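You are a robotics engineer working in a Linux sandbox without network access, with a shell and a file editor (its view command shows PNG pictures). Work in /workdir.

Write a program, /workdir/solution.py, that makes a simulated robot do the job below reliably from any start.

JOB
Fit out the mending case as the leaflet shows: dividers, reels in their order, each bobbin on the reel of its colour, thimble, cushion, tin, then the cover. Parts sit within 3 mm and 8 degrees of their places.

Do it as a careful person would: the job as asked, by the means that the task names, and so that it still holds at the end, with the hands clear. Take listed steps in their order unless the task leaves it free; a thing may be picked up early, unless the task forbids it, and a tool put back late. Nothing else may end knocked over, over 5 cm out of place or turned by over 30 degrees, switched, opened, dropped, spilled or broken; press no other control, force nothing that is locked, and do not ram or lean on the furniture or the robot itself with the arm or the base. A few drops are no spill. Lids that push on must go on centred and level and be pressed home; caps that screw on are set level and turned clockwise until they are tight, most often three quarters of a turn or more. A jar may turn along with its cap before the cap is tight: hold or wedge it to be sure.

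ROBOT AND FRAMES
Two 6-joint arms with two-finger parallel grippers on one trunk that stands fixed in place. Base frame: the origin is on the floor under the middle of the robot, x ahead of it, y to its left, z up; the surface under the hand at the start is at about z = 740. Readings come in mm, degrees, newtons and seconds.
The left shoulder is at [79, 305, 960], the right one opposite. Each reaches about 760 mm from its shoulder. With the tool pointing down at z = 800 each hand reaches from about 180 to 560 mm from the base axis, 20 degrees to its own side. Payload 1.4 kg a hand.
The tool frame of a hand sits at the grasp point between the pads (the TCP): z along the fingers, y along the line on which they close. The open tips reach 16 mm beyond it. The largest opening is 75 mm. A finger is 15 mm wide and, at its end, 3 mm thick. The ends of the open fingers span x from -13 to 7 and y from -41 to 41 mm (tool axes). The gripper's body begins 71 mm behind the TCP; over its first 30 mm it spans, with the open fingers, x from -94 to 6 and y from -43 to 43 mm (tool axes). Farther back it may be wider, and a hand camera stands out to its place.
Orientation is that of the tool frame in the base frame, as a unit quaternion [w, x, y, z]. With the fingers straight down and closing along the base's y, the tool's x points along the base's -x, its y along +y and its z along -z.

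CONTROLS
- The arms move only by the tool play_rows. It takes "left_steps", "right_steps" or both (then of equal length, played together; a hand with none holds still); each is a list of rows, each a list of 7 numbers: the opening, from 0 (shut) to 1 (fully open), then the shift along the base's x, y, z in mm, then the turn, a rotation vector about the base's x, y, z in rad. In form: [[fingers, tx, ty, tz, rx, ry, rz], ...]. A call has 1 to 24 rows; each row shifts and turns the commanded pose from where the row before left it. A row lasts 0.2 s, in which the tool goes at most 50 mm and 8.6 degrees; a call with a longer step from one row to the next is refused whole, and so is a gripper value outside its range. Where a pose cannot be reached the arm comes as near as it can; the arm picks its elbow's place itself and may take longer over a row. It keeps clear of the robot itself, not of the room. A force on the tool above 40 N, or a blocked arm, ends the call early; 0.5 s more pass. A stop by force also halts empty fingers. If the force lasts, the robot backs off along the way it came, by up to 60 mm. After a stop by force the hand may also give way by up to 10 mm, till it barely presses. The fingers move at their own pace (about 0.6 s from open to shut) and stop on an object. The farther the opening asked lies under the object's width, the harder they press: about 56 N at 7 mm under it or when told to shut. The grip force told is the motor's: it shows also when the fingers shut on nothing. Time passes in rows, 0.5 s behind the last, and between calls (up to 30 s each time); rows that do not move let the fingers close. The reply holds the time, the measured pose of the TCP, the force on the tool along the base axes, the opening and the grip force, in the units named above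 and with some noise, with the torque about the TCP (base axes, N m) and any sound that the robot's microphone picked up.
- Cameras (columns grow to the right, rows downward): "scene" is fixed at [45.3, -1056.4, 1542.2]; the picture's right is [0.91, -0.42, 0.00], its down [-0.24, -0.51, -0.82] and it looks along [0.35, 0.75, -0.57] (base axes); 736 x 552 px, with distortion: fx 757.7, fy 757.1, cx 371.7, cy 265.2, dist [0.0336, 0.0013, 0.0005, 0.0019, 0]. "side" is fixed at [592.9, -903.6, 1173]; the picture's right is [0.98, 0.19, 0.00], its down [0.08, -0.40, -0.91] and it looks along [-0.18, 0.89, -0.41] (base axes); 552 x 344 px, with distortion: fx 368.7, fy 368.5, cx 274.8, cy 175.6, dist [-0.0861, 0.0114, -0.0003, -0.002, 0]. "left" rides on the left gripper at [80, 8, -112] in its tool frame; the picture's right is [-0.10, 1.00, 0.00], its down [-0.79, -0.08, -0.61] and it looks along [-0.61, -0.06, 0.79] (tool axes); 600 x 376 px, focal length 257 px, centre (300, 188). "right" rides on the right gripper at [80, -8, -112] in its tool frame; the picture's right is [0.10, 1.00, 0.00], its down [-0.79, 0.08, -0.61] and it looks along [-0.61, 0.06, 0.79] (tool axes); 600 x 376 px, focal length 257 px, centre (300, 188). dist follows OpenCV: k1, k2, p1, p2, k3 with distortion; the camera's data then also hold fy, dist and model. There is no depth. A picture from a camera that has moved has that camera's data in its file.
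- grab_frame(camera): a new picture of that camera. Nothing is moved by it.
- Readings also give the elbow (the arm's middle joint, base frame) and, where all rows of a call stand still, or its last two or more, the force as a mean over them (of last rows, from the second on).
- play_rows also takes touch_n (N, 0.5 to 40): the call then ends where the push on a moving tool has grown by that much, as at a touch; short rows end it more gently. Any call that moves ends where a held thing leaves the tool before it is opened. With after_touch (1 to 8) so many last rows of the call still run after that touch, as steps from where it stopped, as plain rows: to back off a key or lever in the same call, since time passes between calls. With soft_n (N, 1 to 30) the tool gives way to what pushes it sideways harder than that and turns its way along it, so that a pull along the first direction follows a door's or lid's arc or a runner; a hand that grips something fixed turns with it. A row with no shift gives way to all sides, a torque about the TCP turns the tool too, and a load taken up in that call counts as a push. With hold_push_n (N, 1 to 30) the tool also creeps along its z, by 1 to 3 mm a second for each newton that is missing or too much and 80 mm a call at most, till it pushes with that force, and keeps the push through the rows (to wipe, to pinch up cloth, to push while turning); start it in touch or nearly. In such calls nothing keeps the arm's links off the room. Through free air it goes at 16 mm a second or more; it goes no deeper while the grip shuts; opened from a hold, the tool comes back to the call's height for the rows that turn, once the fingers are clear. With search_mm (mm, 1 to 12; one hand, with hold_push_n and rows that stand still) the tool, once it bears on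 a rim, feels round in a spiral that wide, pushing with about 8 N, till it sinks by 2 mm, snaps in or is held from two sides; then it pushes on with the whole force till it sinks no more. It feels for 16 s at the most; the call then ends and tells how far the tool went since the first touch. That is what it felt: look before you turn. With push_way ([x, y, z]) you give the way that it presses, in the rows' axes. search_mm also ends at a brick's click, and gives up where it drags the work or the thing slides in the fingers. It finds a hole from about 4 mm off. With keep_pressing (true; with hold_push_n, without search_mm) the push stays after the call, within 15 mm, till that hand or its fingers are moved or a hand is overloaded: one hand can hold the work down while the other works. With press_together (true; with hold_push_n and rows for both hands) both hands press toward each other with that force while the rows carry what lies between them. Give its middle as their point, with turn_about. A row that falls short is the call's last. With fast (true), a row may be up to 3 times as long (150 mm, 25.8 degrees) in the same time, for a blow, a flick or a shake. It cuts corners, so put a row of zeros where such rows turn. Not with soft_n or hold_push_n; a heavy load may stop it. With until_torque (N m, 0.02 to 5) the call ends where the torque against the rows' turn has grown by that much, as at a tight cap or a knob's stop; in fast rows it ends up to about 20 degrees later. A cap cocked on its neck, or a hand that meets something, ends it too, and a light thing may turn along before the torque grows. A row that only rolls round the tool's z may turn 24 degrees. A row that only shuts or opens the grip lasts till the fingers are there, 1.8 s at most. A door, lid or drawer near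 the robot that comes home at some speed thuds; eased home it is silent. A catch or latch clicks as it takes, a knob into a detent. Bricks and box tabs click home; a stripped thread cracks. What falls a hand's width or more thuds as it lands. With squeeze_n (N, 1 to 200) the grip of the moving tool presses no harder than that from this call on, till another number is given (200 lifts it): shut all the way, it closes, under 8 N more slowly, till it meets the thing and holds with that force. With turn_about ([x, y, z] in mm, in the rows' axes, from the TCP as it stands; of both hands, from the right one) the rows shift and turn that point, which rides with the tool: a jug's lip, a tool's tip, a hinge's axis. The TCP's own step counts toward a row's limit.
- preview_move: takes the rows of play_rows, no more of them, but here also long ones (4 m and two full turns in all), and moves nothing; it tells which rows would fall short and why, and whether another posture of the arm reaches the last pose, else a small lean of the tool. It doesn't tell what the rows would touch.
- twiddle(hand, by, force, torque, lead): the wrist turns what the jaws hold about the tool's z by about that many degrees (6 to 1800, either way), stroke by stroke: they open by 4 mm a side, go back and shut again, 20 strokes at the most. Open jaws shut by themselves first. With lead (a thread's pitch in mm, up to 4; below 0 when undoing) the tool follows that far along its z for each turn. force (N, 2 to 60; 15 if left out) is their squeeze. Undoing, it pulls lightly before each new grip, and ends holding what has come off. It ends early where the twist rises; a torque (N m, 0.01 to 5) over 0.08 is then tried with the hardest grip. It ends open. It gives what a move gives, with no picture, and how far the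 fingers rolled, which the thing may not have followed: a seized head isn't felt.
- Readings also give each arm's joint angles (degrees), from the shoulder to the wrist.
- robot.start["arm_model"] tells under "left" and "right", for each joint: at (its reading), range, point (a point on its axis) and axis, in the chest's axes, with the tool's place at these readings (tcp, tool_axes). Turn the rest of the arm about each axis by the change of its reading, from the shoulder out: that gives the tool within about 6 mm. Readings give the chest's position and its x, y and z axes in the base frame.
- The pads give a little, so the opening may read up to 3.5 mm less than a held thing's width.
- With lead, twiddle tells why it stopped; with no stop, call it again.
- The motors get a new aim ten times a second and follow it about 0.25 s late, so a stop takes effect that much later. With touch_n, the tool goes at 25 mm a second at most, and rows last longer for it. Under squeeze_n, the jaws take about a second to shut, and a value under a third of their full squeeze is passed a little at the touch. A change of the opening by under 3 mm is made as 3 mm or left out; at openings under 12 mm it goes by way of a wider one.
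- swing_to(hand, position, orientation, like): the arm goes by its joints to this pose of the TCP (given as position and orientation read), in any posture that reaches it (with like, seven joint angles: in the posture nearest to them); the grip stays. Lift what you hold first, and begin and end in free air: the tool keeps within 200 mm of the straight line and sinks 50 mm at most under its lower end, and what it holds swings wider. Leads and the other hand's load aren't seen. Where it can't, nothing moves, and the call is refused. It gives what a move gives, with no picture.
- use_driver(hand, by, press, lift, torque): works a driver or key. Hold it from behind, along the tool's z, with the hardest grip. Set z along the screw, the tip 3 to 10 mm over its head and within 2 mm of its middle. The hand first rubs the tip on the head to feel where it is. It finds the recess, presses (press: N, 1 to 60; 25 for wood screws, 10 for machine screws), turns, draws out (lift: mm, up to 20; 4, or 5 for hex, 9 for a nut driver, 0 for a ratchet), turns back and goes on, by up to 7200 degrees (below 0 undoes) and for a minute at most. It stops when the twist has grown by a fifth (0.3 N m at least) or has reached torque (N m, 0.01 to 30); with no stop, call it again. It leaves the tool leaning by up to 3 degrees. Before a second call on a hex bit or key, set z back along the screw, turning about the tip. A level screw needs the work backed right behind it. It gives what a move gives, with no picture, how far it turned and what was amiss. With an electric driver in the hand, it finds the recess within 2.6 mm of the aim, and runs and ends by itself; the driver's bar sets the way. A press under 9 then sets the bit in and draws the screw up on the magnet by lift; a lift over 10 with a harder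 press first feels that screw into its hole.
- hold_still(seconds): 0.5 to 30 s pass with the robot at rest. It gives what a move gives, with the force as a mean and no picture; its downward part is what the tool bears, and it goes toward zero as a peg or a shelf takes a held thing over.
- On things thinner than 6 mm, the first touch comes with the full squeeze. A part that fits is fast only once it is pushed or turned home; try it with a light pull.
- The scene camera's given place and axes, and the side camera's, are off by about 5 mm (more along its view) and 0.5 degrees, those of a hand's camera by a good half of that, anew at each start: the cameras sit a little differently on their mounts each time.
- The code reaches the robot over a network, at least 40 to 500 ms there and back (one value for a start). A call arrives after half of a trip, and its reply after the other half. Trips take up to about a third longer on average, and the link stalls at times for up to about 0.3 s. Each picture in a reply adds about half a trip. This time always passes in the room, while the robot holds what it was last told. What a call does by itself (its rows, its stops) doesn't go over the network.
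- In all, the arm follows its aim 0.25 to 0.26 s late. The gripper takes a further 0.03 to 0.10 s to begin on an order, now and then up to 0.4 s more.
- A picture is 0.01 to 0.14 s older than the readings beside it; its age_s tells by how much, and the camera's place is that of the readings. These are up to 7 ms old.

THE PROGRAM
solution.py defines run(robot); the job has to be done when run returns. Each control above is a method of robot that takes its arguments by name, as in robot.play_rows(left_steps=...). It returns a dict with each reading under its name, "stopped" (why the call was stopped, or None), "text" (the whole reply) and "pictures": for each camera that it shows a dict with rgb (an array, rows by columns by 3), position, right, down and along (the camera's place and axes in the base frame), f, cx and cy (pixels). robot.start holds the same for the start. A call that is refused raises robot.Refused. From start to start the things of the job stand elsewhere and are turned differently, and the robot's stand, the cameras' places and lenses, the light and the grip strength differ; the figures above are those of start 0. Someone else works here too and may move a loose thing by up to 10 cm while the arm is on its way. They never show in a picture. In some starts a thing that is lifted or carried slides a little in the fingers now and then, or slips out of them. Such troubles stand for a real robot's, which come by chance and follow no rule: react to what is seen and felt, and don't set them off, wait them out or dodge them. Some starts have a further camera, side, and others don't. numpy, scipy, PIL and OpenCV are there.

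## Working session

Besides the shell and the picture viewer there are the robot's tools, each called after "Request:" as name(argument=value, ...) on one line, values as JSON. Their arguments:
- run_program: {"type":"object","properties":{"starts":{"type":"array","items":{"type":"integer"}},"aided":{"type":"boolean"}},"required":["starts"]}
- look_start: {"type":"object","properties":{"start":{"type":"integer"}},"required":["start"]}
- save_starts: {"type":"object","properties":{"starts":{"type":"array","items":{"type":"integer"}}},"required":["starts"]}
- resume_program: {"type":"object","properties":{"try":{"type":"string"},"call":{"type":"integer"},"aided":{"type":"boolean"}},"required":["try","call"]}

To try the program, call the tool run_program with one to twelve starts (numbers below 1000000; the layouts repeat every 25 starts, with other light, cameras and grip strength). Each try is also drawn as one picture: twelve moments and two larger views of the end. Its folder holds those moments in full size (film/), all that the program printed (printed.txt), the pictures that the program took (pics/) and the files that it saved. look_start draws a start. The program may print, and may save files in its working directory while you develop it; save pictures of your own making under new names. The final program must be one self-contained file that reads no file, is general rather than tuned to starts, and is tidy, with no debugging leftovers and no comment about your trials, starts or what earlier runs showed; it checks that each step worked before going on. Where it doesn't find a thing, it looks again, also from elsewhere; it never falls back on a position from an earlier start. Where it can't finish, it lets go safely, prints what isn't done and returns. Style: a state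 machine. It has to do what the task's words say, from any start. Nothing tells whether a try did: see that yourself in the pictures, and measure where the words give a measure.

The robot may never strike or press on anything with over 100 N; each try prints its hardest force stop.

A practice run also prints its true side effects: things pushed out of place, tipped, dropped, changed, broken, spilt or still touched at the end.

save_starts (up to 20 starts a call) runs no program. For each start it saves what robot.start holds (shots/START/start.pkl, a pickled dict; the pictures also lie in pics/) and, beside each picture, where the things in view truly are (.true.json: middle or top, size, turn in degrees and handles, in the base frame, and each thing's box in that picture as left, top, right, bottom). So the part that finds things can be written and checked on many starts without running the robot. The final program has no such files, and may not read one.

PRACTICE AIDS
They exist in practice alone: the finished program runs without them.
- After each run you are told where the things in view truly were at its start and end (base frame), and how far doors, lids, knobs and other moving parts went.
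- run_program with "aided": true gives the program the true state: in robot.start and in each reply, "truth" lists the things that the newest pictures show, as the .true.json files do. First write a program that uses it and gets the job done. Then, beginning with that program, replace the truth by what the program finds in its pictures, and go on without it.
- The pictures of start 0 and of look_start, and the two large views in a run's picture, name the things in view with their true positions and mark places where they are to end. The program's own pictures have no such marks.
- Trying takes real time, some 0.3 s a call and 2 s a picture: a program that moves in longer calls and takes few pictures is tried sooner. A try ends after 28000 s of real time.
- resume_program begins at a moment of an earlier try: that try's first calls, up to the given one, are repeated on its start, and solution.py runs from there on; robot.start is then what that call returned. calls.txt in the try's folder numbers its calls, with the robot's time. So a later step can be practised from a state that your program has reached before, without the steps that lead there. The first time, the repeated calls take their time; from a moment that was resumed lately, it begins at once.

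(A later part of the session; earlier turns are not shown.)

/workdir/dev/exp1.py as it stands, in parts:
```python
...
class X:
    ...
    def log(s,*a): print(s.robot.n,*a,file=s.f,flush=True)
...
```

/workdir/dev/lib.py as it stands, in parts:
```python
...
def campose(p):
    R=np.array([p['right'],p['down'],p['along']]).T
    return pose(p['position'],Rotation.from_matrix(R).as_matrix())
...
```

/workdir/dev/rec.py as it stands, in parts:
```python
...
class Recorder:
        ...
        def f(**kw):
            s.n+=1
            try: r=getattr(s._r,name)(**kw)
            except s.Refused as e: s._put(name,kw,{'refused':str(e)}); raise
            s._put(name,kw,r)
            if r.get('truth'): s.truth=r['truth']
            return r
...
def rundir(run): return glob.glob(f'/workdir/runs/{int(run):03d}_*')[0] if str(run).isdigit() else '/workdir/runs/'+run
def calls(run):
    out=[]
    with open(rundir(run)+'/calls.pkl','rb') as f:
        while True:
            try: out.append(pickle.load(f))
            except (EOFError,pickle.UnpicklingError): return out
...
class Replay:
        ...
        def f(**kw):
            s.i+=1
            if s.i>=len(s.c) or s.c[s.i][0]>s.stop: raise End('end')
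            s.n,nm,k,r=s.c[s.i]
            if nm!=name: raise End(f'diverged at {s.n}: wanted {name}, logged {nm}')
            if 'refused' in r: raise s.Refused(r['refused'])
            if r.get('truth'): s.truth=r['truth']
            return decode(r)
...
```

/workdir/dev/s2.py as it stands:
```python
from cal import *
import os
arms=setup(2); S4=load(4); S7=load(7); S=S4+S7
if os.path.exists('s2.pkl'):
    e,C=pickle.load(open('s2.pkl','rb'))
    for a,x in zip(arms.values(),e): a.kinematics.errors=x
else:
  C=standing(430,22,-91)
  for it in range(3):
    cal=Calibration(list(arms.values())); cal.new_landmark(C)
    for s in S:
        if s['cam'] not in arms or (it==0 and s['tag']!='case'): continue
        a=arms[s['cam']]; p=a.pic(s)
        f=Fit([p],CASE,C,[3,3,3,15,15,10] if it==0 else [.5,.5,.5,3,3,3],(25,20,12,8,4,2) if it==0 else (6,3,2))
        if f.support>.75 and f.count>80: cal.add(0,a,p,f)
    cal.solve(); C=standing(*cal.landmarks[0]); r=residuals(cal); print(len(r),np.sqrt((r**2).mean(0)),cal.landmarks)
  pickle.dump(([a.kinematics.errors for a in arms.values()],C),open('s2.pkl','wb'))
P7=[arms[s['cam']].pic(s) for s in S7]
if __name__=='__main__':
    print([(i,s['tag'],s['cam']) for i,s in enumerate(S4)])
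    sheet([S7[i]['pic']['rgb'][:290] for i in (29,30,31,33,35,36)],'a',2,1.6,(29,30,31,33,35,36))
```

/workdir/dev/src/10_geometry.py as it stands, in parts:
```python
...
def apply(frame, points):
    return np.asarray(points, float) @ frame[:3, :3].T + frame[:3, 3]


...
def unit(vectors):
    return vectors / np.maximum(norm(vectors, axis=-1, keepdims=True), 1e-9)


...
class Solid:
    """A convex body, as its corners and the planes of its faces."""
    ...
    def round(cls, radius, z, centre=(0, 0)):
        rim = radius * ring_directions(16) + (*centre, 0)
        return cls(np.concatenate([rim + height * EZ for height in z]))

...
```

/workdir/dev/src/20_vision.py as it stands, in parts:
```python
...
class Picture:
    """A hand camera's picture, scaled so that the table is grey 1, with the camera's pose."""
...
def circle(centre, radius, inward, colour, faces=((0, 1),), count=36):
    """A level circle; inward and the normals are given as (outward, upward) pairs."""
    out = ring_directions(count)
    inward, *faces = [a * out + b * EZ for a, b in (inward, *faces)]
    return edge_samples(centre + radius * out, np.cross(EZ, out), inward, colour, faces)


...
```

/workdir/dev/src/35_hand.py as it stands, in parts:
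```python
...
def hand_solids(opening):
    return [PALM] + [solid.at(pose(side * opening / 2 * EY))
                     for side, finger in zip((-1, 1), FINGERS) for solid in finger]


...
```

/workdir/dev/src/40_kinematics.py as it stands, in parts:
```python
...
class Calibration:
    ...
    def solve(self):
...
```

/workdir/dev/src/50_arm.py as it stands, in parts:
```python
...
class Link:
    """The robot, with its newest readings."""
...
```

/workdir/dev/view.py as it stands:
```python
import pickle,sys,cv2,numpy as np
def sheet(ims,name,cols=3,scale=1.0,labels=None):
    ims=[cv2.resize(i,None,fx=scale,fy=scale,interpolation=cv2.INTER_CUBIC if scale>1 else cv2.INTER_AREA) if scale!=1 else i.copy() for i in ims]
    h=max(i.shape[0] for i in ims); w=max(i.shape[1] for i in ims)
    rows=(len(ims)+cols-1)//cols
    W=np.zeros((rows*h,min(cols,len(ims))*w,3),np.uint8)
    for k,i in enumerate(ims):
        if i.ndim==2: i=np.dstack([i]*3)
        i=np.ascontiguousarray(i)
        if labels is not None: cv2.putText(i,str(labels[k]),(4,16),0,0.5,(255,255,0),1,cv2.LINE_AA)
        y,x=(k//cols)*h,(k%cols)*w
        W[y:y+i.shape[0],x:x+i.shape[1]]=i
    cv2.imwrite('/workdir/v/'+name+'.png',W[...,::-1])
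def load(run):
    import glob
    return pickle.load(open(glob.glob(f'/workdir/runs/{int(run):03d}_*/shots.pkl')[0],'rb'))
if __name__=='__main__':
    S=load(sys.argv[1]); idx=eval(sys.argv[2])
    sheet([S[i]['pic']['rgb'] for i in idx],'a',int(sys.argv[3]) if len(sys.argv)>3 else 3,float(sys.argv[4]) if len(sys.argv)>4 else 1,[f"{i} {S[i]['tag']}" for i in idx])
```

```bash
cd /workdir; cat runs/008*/log.txt
```

```text
0 True
0 True
4 right 0.9300225733634312 412 [ 2.22 -1.79  1.07  4.99 17.44  4.51]
7 right 0.9806094182825484 354 [-0.42 -0.45  0.4  -1.11  2.26  1.15]
10 right 0.9635535307517085 423 [-0.01  0.18 -0.07  1.23  1.01 -0.52]
13 right 0.9840848806366048 371 [-0.54 -0.63 -0.3  -1.52 -1.13  1.43]
16 right 0.9715762273901809 376 [ 0.04 -0.23  0.02  0.46 -1.15 -0.68]
19 right 0.2155688622754491 72 [ 0.6  -0.06 -0.47 -0.41  9.35 -0.56]
23 left 0.17824074074074073 77 [-0.95  0.67  2.76  4.4  10.16 -3.51]
26 left 0.13439635535307518 59 [-1.09  0.6   2.85  2.52  9.38 -0.72]
29 left 0.0893854748603352 32 [ 0.51  0.45  0.17 10.75  8.03 -1.58]
32 left 0.18382352941176472 75 [ 2.43  1.27  1.5   8.86 -2.44 -7.75]
35 left 0.16712328767123288 61 [ 0.72 -0.72  0.15 -6.04  9.94 -4.25]
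38 left 0.16049382716049382 52 [ 0.56  0.71  2.91  2.35  7.62 -2.01]
39 CHECKPOINT cal
42 arrive [-0.07 -0.29  0.13  0.95 -0.07  1.48] F [-0.4 -0.9  1.8] w 20.1 
43 still [ 0.05 -0.18  0.13  0.67  0.02  0.7 ] F [-1.8 -0.4  0.1] w 20.1 
44 still [ 0.05 -0.18  0.13  0.67  0.02  0.7 ] F [-1.8  0.  -0.7] w 20.1 
45 settle [-0.07 -0.18  0.02  0.38 -0.47  0.3 ] F [-0.2 -0.2  1.5] w 20.1 
46 settle [-0.07 -0.18  0.02  0.49 -0.48 -0.4 ] F [ 0.4 -0.6  0.9] w 20.1 
47 settle [-0.09  0.5  -0.33 -0.27  0.41  0.13] F [-2.5 -0.9  0.2] w 20.1 
48 settle [-0.08  0.16  0.13 -0.58  0.09 -0.94] F [-0.2  0.2 -1.1] w 20.1 
49 step [0.5, 0, 0] [-0.19  0.04  0.13  0.39  0.57 -0.68] F [ 0.2  0.4 -0.4] w 20.1 
50 step [0.5, 0, 0] [-0.07 -0.07  0.13  1.68 -0.1  -0.48] F [-3.1  0.5  0.8] w 20.1 
51 step [-0.5, 0, 0] [-0.07  0.04  0.02  0.9  -0.29 -0.86] F [ 0.4 -0.2 -0.3] w 20.1 
52 step [-0.5, 0, 0] [-0.07  0.04  0.02  0.81 -0.29 -0.86] F [ 1.4  0.2 -0.4] w 20.1 
53 step [0, 0.5, 0] [-0.08  0.05  0.13  0.2   0.48 -0.47] F [ 1.3 -0.2 -0.1] w 20.1 
54 step [0, 0.5, 0] [-0.08  0.05  0.13  0.2   0.48 -0.47] F [ 2.2  0.9 -0.5] w 20.1 
55 step [0, -0.5, 0] [-0.08  0.05  0.13  0.2   0.48 -0.47] F [ 1.7 -0.6 -0.8] w 20.1 
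56 step [0, -0.5, 0] [-0.07 -0.07  0.13  0.88  0.2  -0.19] F [-0.6  0.1 -0.4] w 20.1 
57 down5 [-0.07 -0.07  0.02  0.85 -0.23 -4.5 ] F [-0.6  0.2  1.6] w 20.1 
58 down5 [-0.07 -0.08  0.13  0.82  0.19 -9.82] F [-0.2  0.   0.2] w 20.1 
59 down5 [ -0.07   0.03   0.02   0.7   -0.45 -14.71] F [-2.6 -0.2  0.2] w 20.1 
60 touch3 [ 380.96 -330.46  756.52] F [ 0.5 -0.2  1.1] w 19.8 stopped in row 11 (right hand): the force on the tool changed by as much as was asked; the commanded pose now lies on the row's line, as far along as the tool got
60 time: 74.0
left_position: [240.1, 441.5, 950.6]
left_orientation: [-0.003, -0.259, 0.966, -0.002]
left_ft_force: [-0.3, 0.2, 0.1]
left_wrist_torque: [0.02, -0.03, -0.01]
left_width: 75.0
left_grasp_force: 0.1
left_joint angles: [-36.9, 1.0, 0.0, 110.4, 69.1, 89.9, -6.9]
left_elbow: [80.0, 315.0, 1224.2]
right_position: [390.2, -332.3, 755.7]
right_orientation: [0.021, -0.017, 1.0, -0.003]
right_ft
61 touch5 [ 381.06 -330.27  756.41] F [2.1 0.6 1.9] w 20.1 stopped in row 4 (right hand): the force on the tool changed by as much as was asked; the commanded pose now lies on the row's line, as far along as the tool got
62 press [ 381.06 -330.18  756.01] F [1.4 0.6 4.7] w 20.1 
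63 press [ 381.17 -330.28  755.63] F [ 0.2 -0.2  7.4] w 20.1 
64 press [ 381.07 -330.19  755.33] F [1.1 0.1 9.9] w 20.1 
65 press [ 380.88 -330.1   755.12] F [-0.3  0.  12.3] w 19.8 
66 unpress [ 380.97 -330.19  755.62] F [2.  0.  9.7] w 19.8 
67 unpress [ 381.06 -330.29  756.  ] F [ 1.4 -0.1  7.4] w 19.8 
68 unpress [ 381.05 -329.8   756.08] F [3.1 0.6 6.3] w 20.1 
69 unpress [ 380.75 -330.47  756.38] F [1.6 0.8 1.5] w 19.8 
70 unpress [ 379.96 -330.76  757.21] F [ 2.4 -0.1 -0.9] w 20.1 
71 unpress [ 380.03 -330.45  758.81] F [ 2.6  1.1 -2.8] w 20.1 
72 unpress [ 379.72 -330.34  759.72] F [ 1.6  0.1 -1.2] w 20.1 
73 unpress [ 380.19 -330.51  761.93] F [ 2.4  0.  -0.7] w 20.1 
77 arrive [ 0.01 -0.06 -0.04  2.99  0.53  4.22] F [-2.2 -0.5  2. ] w 20.1 
78 still [ 0.01  0.05 -0.04  2.31 -0.27  2.46] F [ 0.8 -0.9  0.1] w 20.1 
79 still [ 0.01  0.05 -0.04  2.31 -0.27  2.46] F [ 0.5 -0.3  1.7] w 20.1 
80 settle [-0.01  0.05  0.07 -0.72  0.66 -0.85] F [ 6.7 -0.2 -1. ] w 20.1 
81 settle [ 0.01  0.05 -0.04 -0.12 -0.5  -0.34] F [-0.1  0.  -1.6] w 20.1 
82 settle [-0.01  0.05  0.07  0.26  0.09  0.75] F [ 0.6 -0.2 -1.5] w 20.1 
83 settle [ 0.02 -0.39  0.08 -0.4   0.09  0.35] F [ 5.6  1.  -0.6] w 20.1 
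84 step [0.5, 0, 0] [ 0.02 -0.53  0.08  0.79  0.29  1.21] F [-2.4  0.2  0.2] w 20.1 
85 step [0.5, 0, 0] [ 0.02 -0.53  0.08  0.79  0.29  1.21] F [-1.8 -1.1  0.3] w 20.1 
86 step [-0.5, 0, 0] [ 0.02 -0.53  0.08  0.79  0.29  1.21] F [-2.3  0.   0.1] w 20.1 
87 step [-0.5, 0, 0] [ 0.02 -0.39  0.08 -0.78  0.08 -0.45] F [1.7 0.2 0. ] w 20.1 
88 step [0, 0.5, 0] [ 0.01 -0.39  0.08 -0.4   0.67 -0.06] F [-1.5  0.1  0.2] w 20.1 
89 step [0, 0.5, 0] [ 0.01 -0.39  0.08 -0.4   0.67 -0.06] F [-1.2 -0.5 -0.3] w 20.1 
90 step [0, -0.5, 0] [ 0.01 -0.39  0.08 -0.4   0.67  0.04] F [-0.5 -1.  -0.5] w 20.1 
91 step [0, -0.5, 0] [ 0.03 -0.53  0.08  0.21 -0.01  0.12] F [-3.   0.5  0.2] w 20.1 
92 down5 [ 0.02 -0.53  0.08 -0.45  0.33 -3.89] F [-0.7  0.1  1.4] w 20.1 
93 down5 [ 0.04 -0.4  -0.04 -0.1  -0.41 -9.15] F [-2.1  0.2  0.8] w 20.1 
94 down5 [  0.02  -0.53   0.08  -0.35   0.04 -12.89] F [0.7 0.9 0.5] w 20.1 
95 touch3 [ 559.55 -260.27  775.55] F [ 0.4 -0.4 -0.6] w 20.1 stopped in row 2 (right hand): the force on the tool changed by as much as was asked; the commanded pose now lies on the row's line, as far along as the tool got
95 time: 104.9
left_position: [240.0, 441.5, 950.6]
left_orientation: [-0.003, -0.259, 0.966, -0.002]
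left_ft_force: [0.2, 1.5, -1.2]
left_wrist_torque: [0.01, 0.01, -0.01]
left_width: 75.0
left_grasp_force: 0.1
left_joint angles: [-36.9, 1.0, 0.0, 110.4, 69.1, 89.9, -6.9]
left_elbow: [80.0, 315.0, 1224.2]
right_position: [571.5, -260.4, 780.0]
right_orientation: [0.203, -0.058, 0.978, 0.006]
right_f
96 touch5 [ 560.16 -259.78  775.58] F [-1.5 -0.4  1.1] w 20.1 stopped in row 3 (right hand): the force on the tool changed by as much as was asked; the commanded pose now lies on the row's line, as far along as the tool got
97 press [ 559.77 -259.99  774.81] F [ 3.6 -0.2  0.1] w 20.1 
98 press [ 560.07 -260.29  773.81] F [-0.3 -1.1  2.2] w 20.1 
99 press [ 560.48 -260.3   772.98] F [-2.1  0.1  0.9] w 20.1 
100 press [ 559.71 -260.32  771.38] F [-0.7  0.9  0.6] w 20.1 
101 unpress [ 559.7  -260.41  771.61] F [-2.6 -0.4  0.6] w 20.1 
102 unpress [ 560.77 -259.91  773.11] F [-4.  -0.9 -0.1] w 20.1 
103 unpress [ 559.57 -260.01  773.44] F [-1.8 -0.6 -0.8] w 20.1 
104 unpress [ 559.47 -260.09  774.24] F [ 1.6 -0.1 -1.7] w 20.1 
105 unpress [ 559.36 -260.27  775.45] F [-0.1 -0.1 -0.9] w 20.1 
106 unpress [ 559.45 -260.54  777.22] F [-0.2 -0.9 -0.8] w 20.1 
107 unpress [ 559.42 -260.62  778.85] F [ 0.6 -0.1 -1.5] w 20.1 
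108 unpress [ 559.6  -260.22  780.45] F [-3.3 -0.9  0.8] w 20.1 
```

```bash
cd /workdir/dev; cat > pics.py <<'E'
import sys,glob,cv2
from view import sheet
from rec import rundir
d=rundir(sys.argv[1]); want=eval(sys.argv[2]); fs=sorted(glob.glob(d+'/pics/*.png'),key=lambda f:int(f.split('/')[-1].split('_')[0]))
fs=[f for f in fs if int(f.split('/')[-1].split('_')[0]) in want]
box=eval(sys.argv[5]) if len(sys.argv)>5 else (0,0,600,290)
sheet([cv2.imread(f)[box[1]:box[3],box[0]:box[2],::-1] for f in fs],'a',int(sys.argv[3]) if len(sys.argv)>3 else 3,float(sys.argv[4]) if len(sys.argv)>4 else 1,[f.split('/')[-1][:-4] for f in fs])
E
python3 pics.py 8 "range(13,24)" 4 .8; ls ../runs/008*/film; sed -n 14,20p ../runs/008*/calls.txt; python3 -c "
from rec import *
for n,nm,k,r in calls(8)[15:20]: print(n,nm,r.get('right_position'),r.get('right_ft_force'),r.get('text','')[-150:])"
```

```text
00_0s.png
01_13s.png
02_28s.png
03_34s.png
04_45s.png
05_59s.png
06_70s.png
07_81s.png
08_92s.png
09_97s.png
10_109s.png
11_120s.png
14 19.7 s play_rows
15 20.8 s hold_still
16 20.9 s grab_frame
17 22.6 s play_rows
18 23.7 s hold_still
19 23.8 s grab_frame
20 27.7 s play_rows
15 hold_still [412.0, -20.7, 870.4] [-1.6, -1.0, -0.1]  78.8, -33.4]
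right_elbow: [185.0, -205.0, 1186.0]
chest position: [-0.1, -0.1, 960.2]
chest axes: [[1.0, 0.0, 0.0], [0.0, 1.0, 0.0], [0.0, 0.0, 1.0]]
16 grab_frame None None taken
17 play_rows [430.9, 35.9, 857.1] [-4.7, -5.1, -0.2] llow a turn about the tool's z of: [120.0, -120.0]
chest position: [-0.1, -0.1, 960.2]
chest axes: [[1.0, 0.0, 0.0], [0.0, 1.0, 0.0], [0.0, 0.0, 1.0]]
18 hold_still [430.9, 36.0, 857.3] [-2.8, -3.2, -0.2] , 89.1, -1.2]
right_elbow: [234.0, -143.0, 1113.8]
chest position: [-0.1, -0.1, 960.2]
chest axes: [[1.0, 0.0, 0.0], [0.0, 1.0, 0.0], [0.0, 0.0, 1.0]]
19 grab_frame None None taken
```

View /workdir/v/a.png

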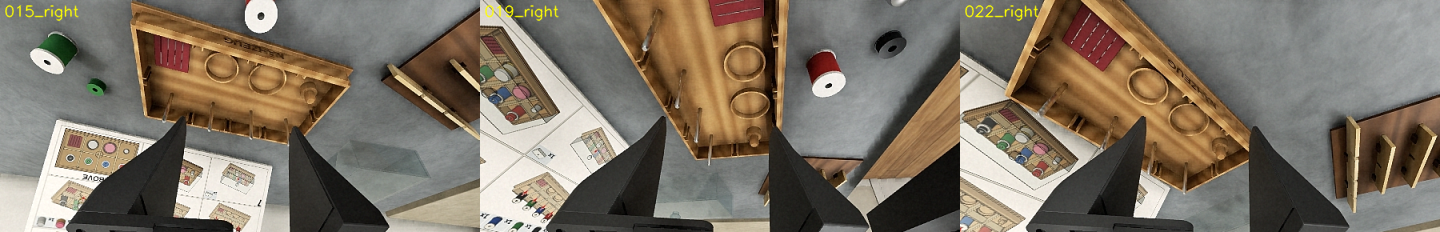

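```bash
cd /workdir/dev
cat > t11.py <<'E'
from s2 import *
import json
# colour statistics from the start pictures' neighbours: log ratios on a few pictures
def feats(p):
    x=np.log(np.maximum(cv2.GaussianBlur(p.rgb,(0,0),1),.03)); return x[...,0]-x[...,2],x[...,1]-(x[...,0]+x[...,2])/2,x.mean(2)
ims=[]
for st,i in ((24,20),(21,50),(9,10)):
    s=pickle.load(open(f'../runs/006_start{st}/shots.pkl','rb'))[i]; rgb=s['pic']['rgb']
    x=cv2.GaussianBlur(rgb,(0,0),1.5)[:150].reshape(-1,3).astype(float); k=(np.ptp(x,axis=1)/x.mean(1)<.25)&(x.mean(1)>60)&(x.mean(1)<170); grey=np.median(x[k],0); print(grey)
    p=Picture(s['pic'],np.eye(4),grey,[]); w,g,b=feats(p)
    ims+=[rgb[:290],np.clip(w*200+50,0,255).astype(np.uint8)[:290],np.clip(g*400+128,0,255).astype(np.uint8)[:290]]
sheet(ims,'a',3)
for st in range(25):
    d=pickle.load(open(f'../shots/{st}/start.pkl','rb'))['pictures']; o=[]
    for c in('left','right'):
        x=cv2.GaussianBlur(d[c]['rgb'],(0,0),1.5)[:150].reshape(-1,3).astype(float); k=(np.ptp(x,axis=1)/x.mean(1)<.25)&(x.mean(1)>50)&(x.mean(1)<180); o+=[np.median(x[k],0),round(k.mean(),2)]
    if st%2==0: print(st,*o)
E
python3 t11.py
```

```text
[100.  95.  86.]
[110. 110. 100.]
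[103. 107. 103.]
0 [117. 114. 110.] 0.5 [117. 109. 105.] 0.7
2 [119. 122. 122.] 0.65 [148. 152. 151.] 0.79
4 [114. 114. 113.] 0.15 [72. 74. 77.] 0.07
6 [138. 127. 115.] 0.89 [133. 128. 119.] 0.93
8 [104. 104. 105.] 0.42 [118. 127. 133.] 0.15
10 [116. 116. 111.] 0.38 [129. 132. 129.] 0.74
12 [135. 139. 134.] 0.55 [149. 148. 142.] 0.37
14 [121. 125. 128.] 0.58 [126. 128. 131.] 0.91
16 [107. 112. 105.] 0.38 [115. 114. 107.] 0.29
18 [147. 137. 123.] 0.36 [130. 125. 114.] 0.18
20 [116. 114. 109.] 0.61 [110. 106. 102.] 0.73
22 [117. 124. 125.] 0.59 [ 96. 105. 108.] 0.81
24 [112. 111. 103.] 0.68 [115. 111. 101.] 0.86
```

View /workdir/v/a.png

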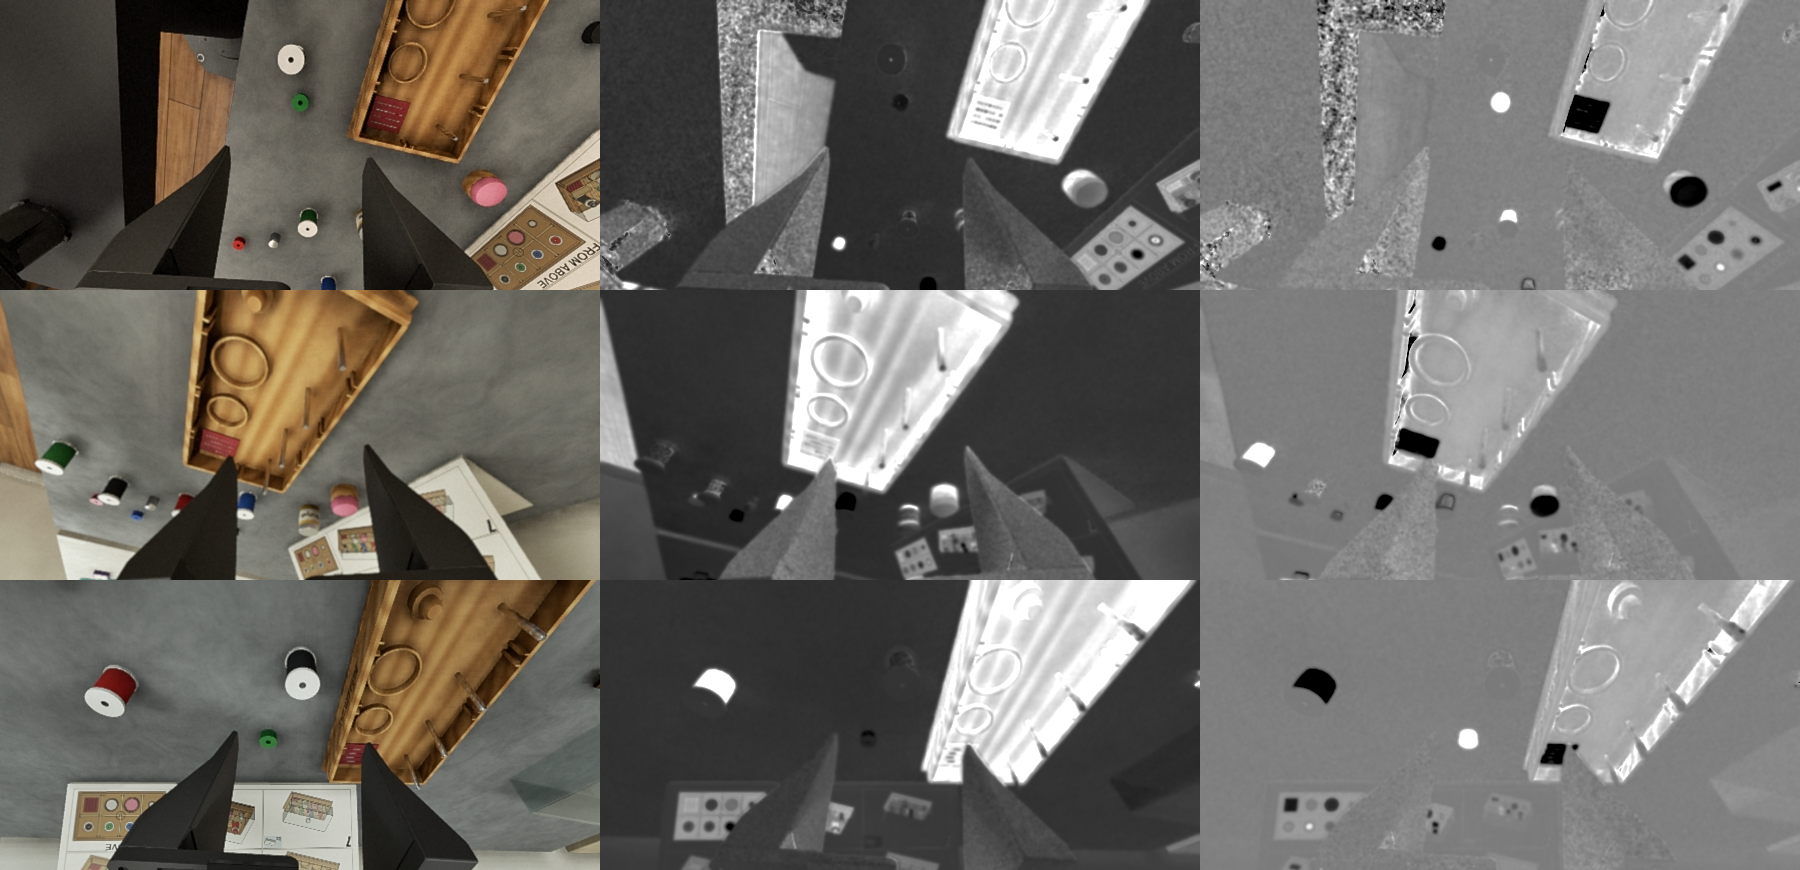

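```bash
cd /workdir/dev; cat > t12.py <<'E'
from lib import *
from exp1 import *
ims=[]
for st,box in((9,(0,0,420,400)),(7,(330,0,736,400)),(0,(0,100,420,552)),(13,(380,60,736,500))):
    d=pickle.load(open(f'../shots/{st}/start.pkl','rb')); s=d['pictures']['scene']; C=campose(s)
    K=np.array([[s['f'],0,s['cx']],[0,s['fy'],s['cy']],[0,0,1]]); im=cv2.undistort(s['rgb'],K,np.array(s['dist'])); im=np.clip(255*(im/255.)**.6,0,255).astype(np.uint8)
    pr=lambda P:(lambda q:q[:,:2]/q[:,2:])(apply(inv(C),P)@K.T)
    im=cv2.resize(im,None,fx=1.3,fy=1.3)
    for u in pr(Solid.box((-150,125),(-400,400),(855,895)).corners): cv2.circle(im,(u*1.3).astype(int),3,(255,0,0),-1)
    for side in('left','right'):
        a=Arm(Link(type('R',(),{'start':d})),side)
        for so in WRIST_BODY+hand_solids(75): cv2.polylines(im,[cv2.convexHull((pr(so.at(a.tool).corners)*1.3).astype(np.int32))],True,(0,255,0),1)
    ims.append(im)
sheet(ims,'a',2)
E
python3 t12.py
```

```text
(no output)
```

View /workdir/v/a.png

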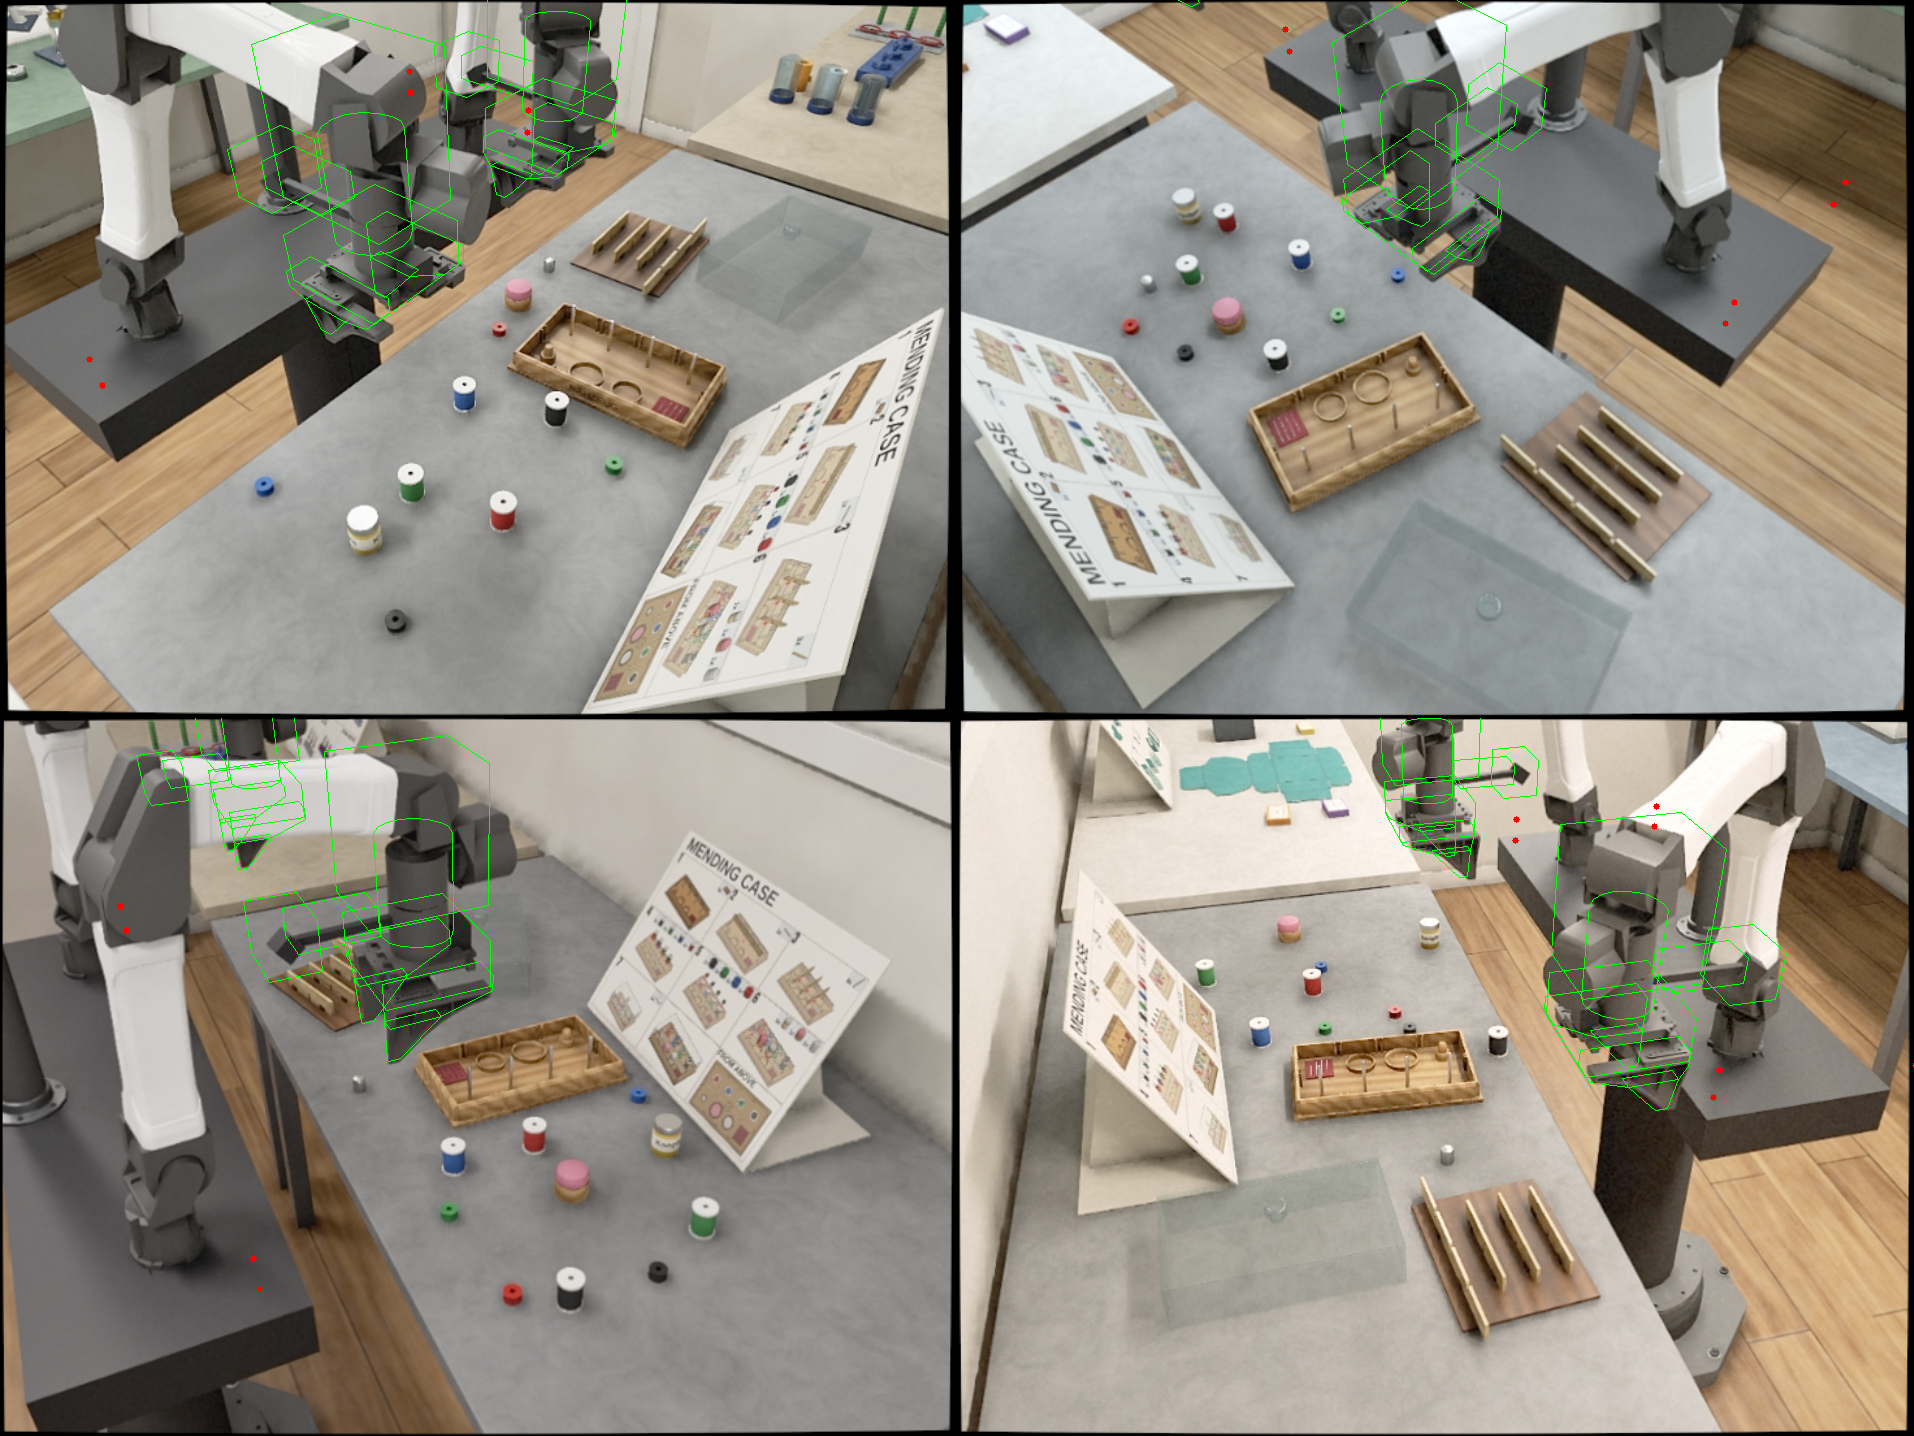

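```bash
cd /workdir/dev; cat > t12.py <<'E'
from lib import *
def tri(obs):
    A=0;b=0
    for st,u in obs:
        s=pickle.load(open(f'../shots/{st}/start.pkl','rb'))['pictures']['scene']; C=campose(s); u=np.array(u)/1.3
        r=unit(C[:3,:3]@[(u[0]-s['cx'])/s['f'],(u[1]-s['cy'])/s['fy'],1]); M=np.eye(3)-np.outer(r,r); A=A+M; b=b+M@C[:3,3]
    return np.linalg.solve(A,b)
print(tri([(7,(1733-957,361)),(13,(1703-957,1120-718))]),tri([(9,(105,430)),(0,(313,1306-718))]),tri([(9,(117,458)),(0,(317,1350-718))]))
E
python3 t12.py
```

```text
[158.93 434.92 851.07] [ 167.27 -427.07  837.84] [ 162.84 -429.88  785.45]
```

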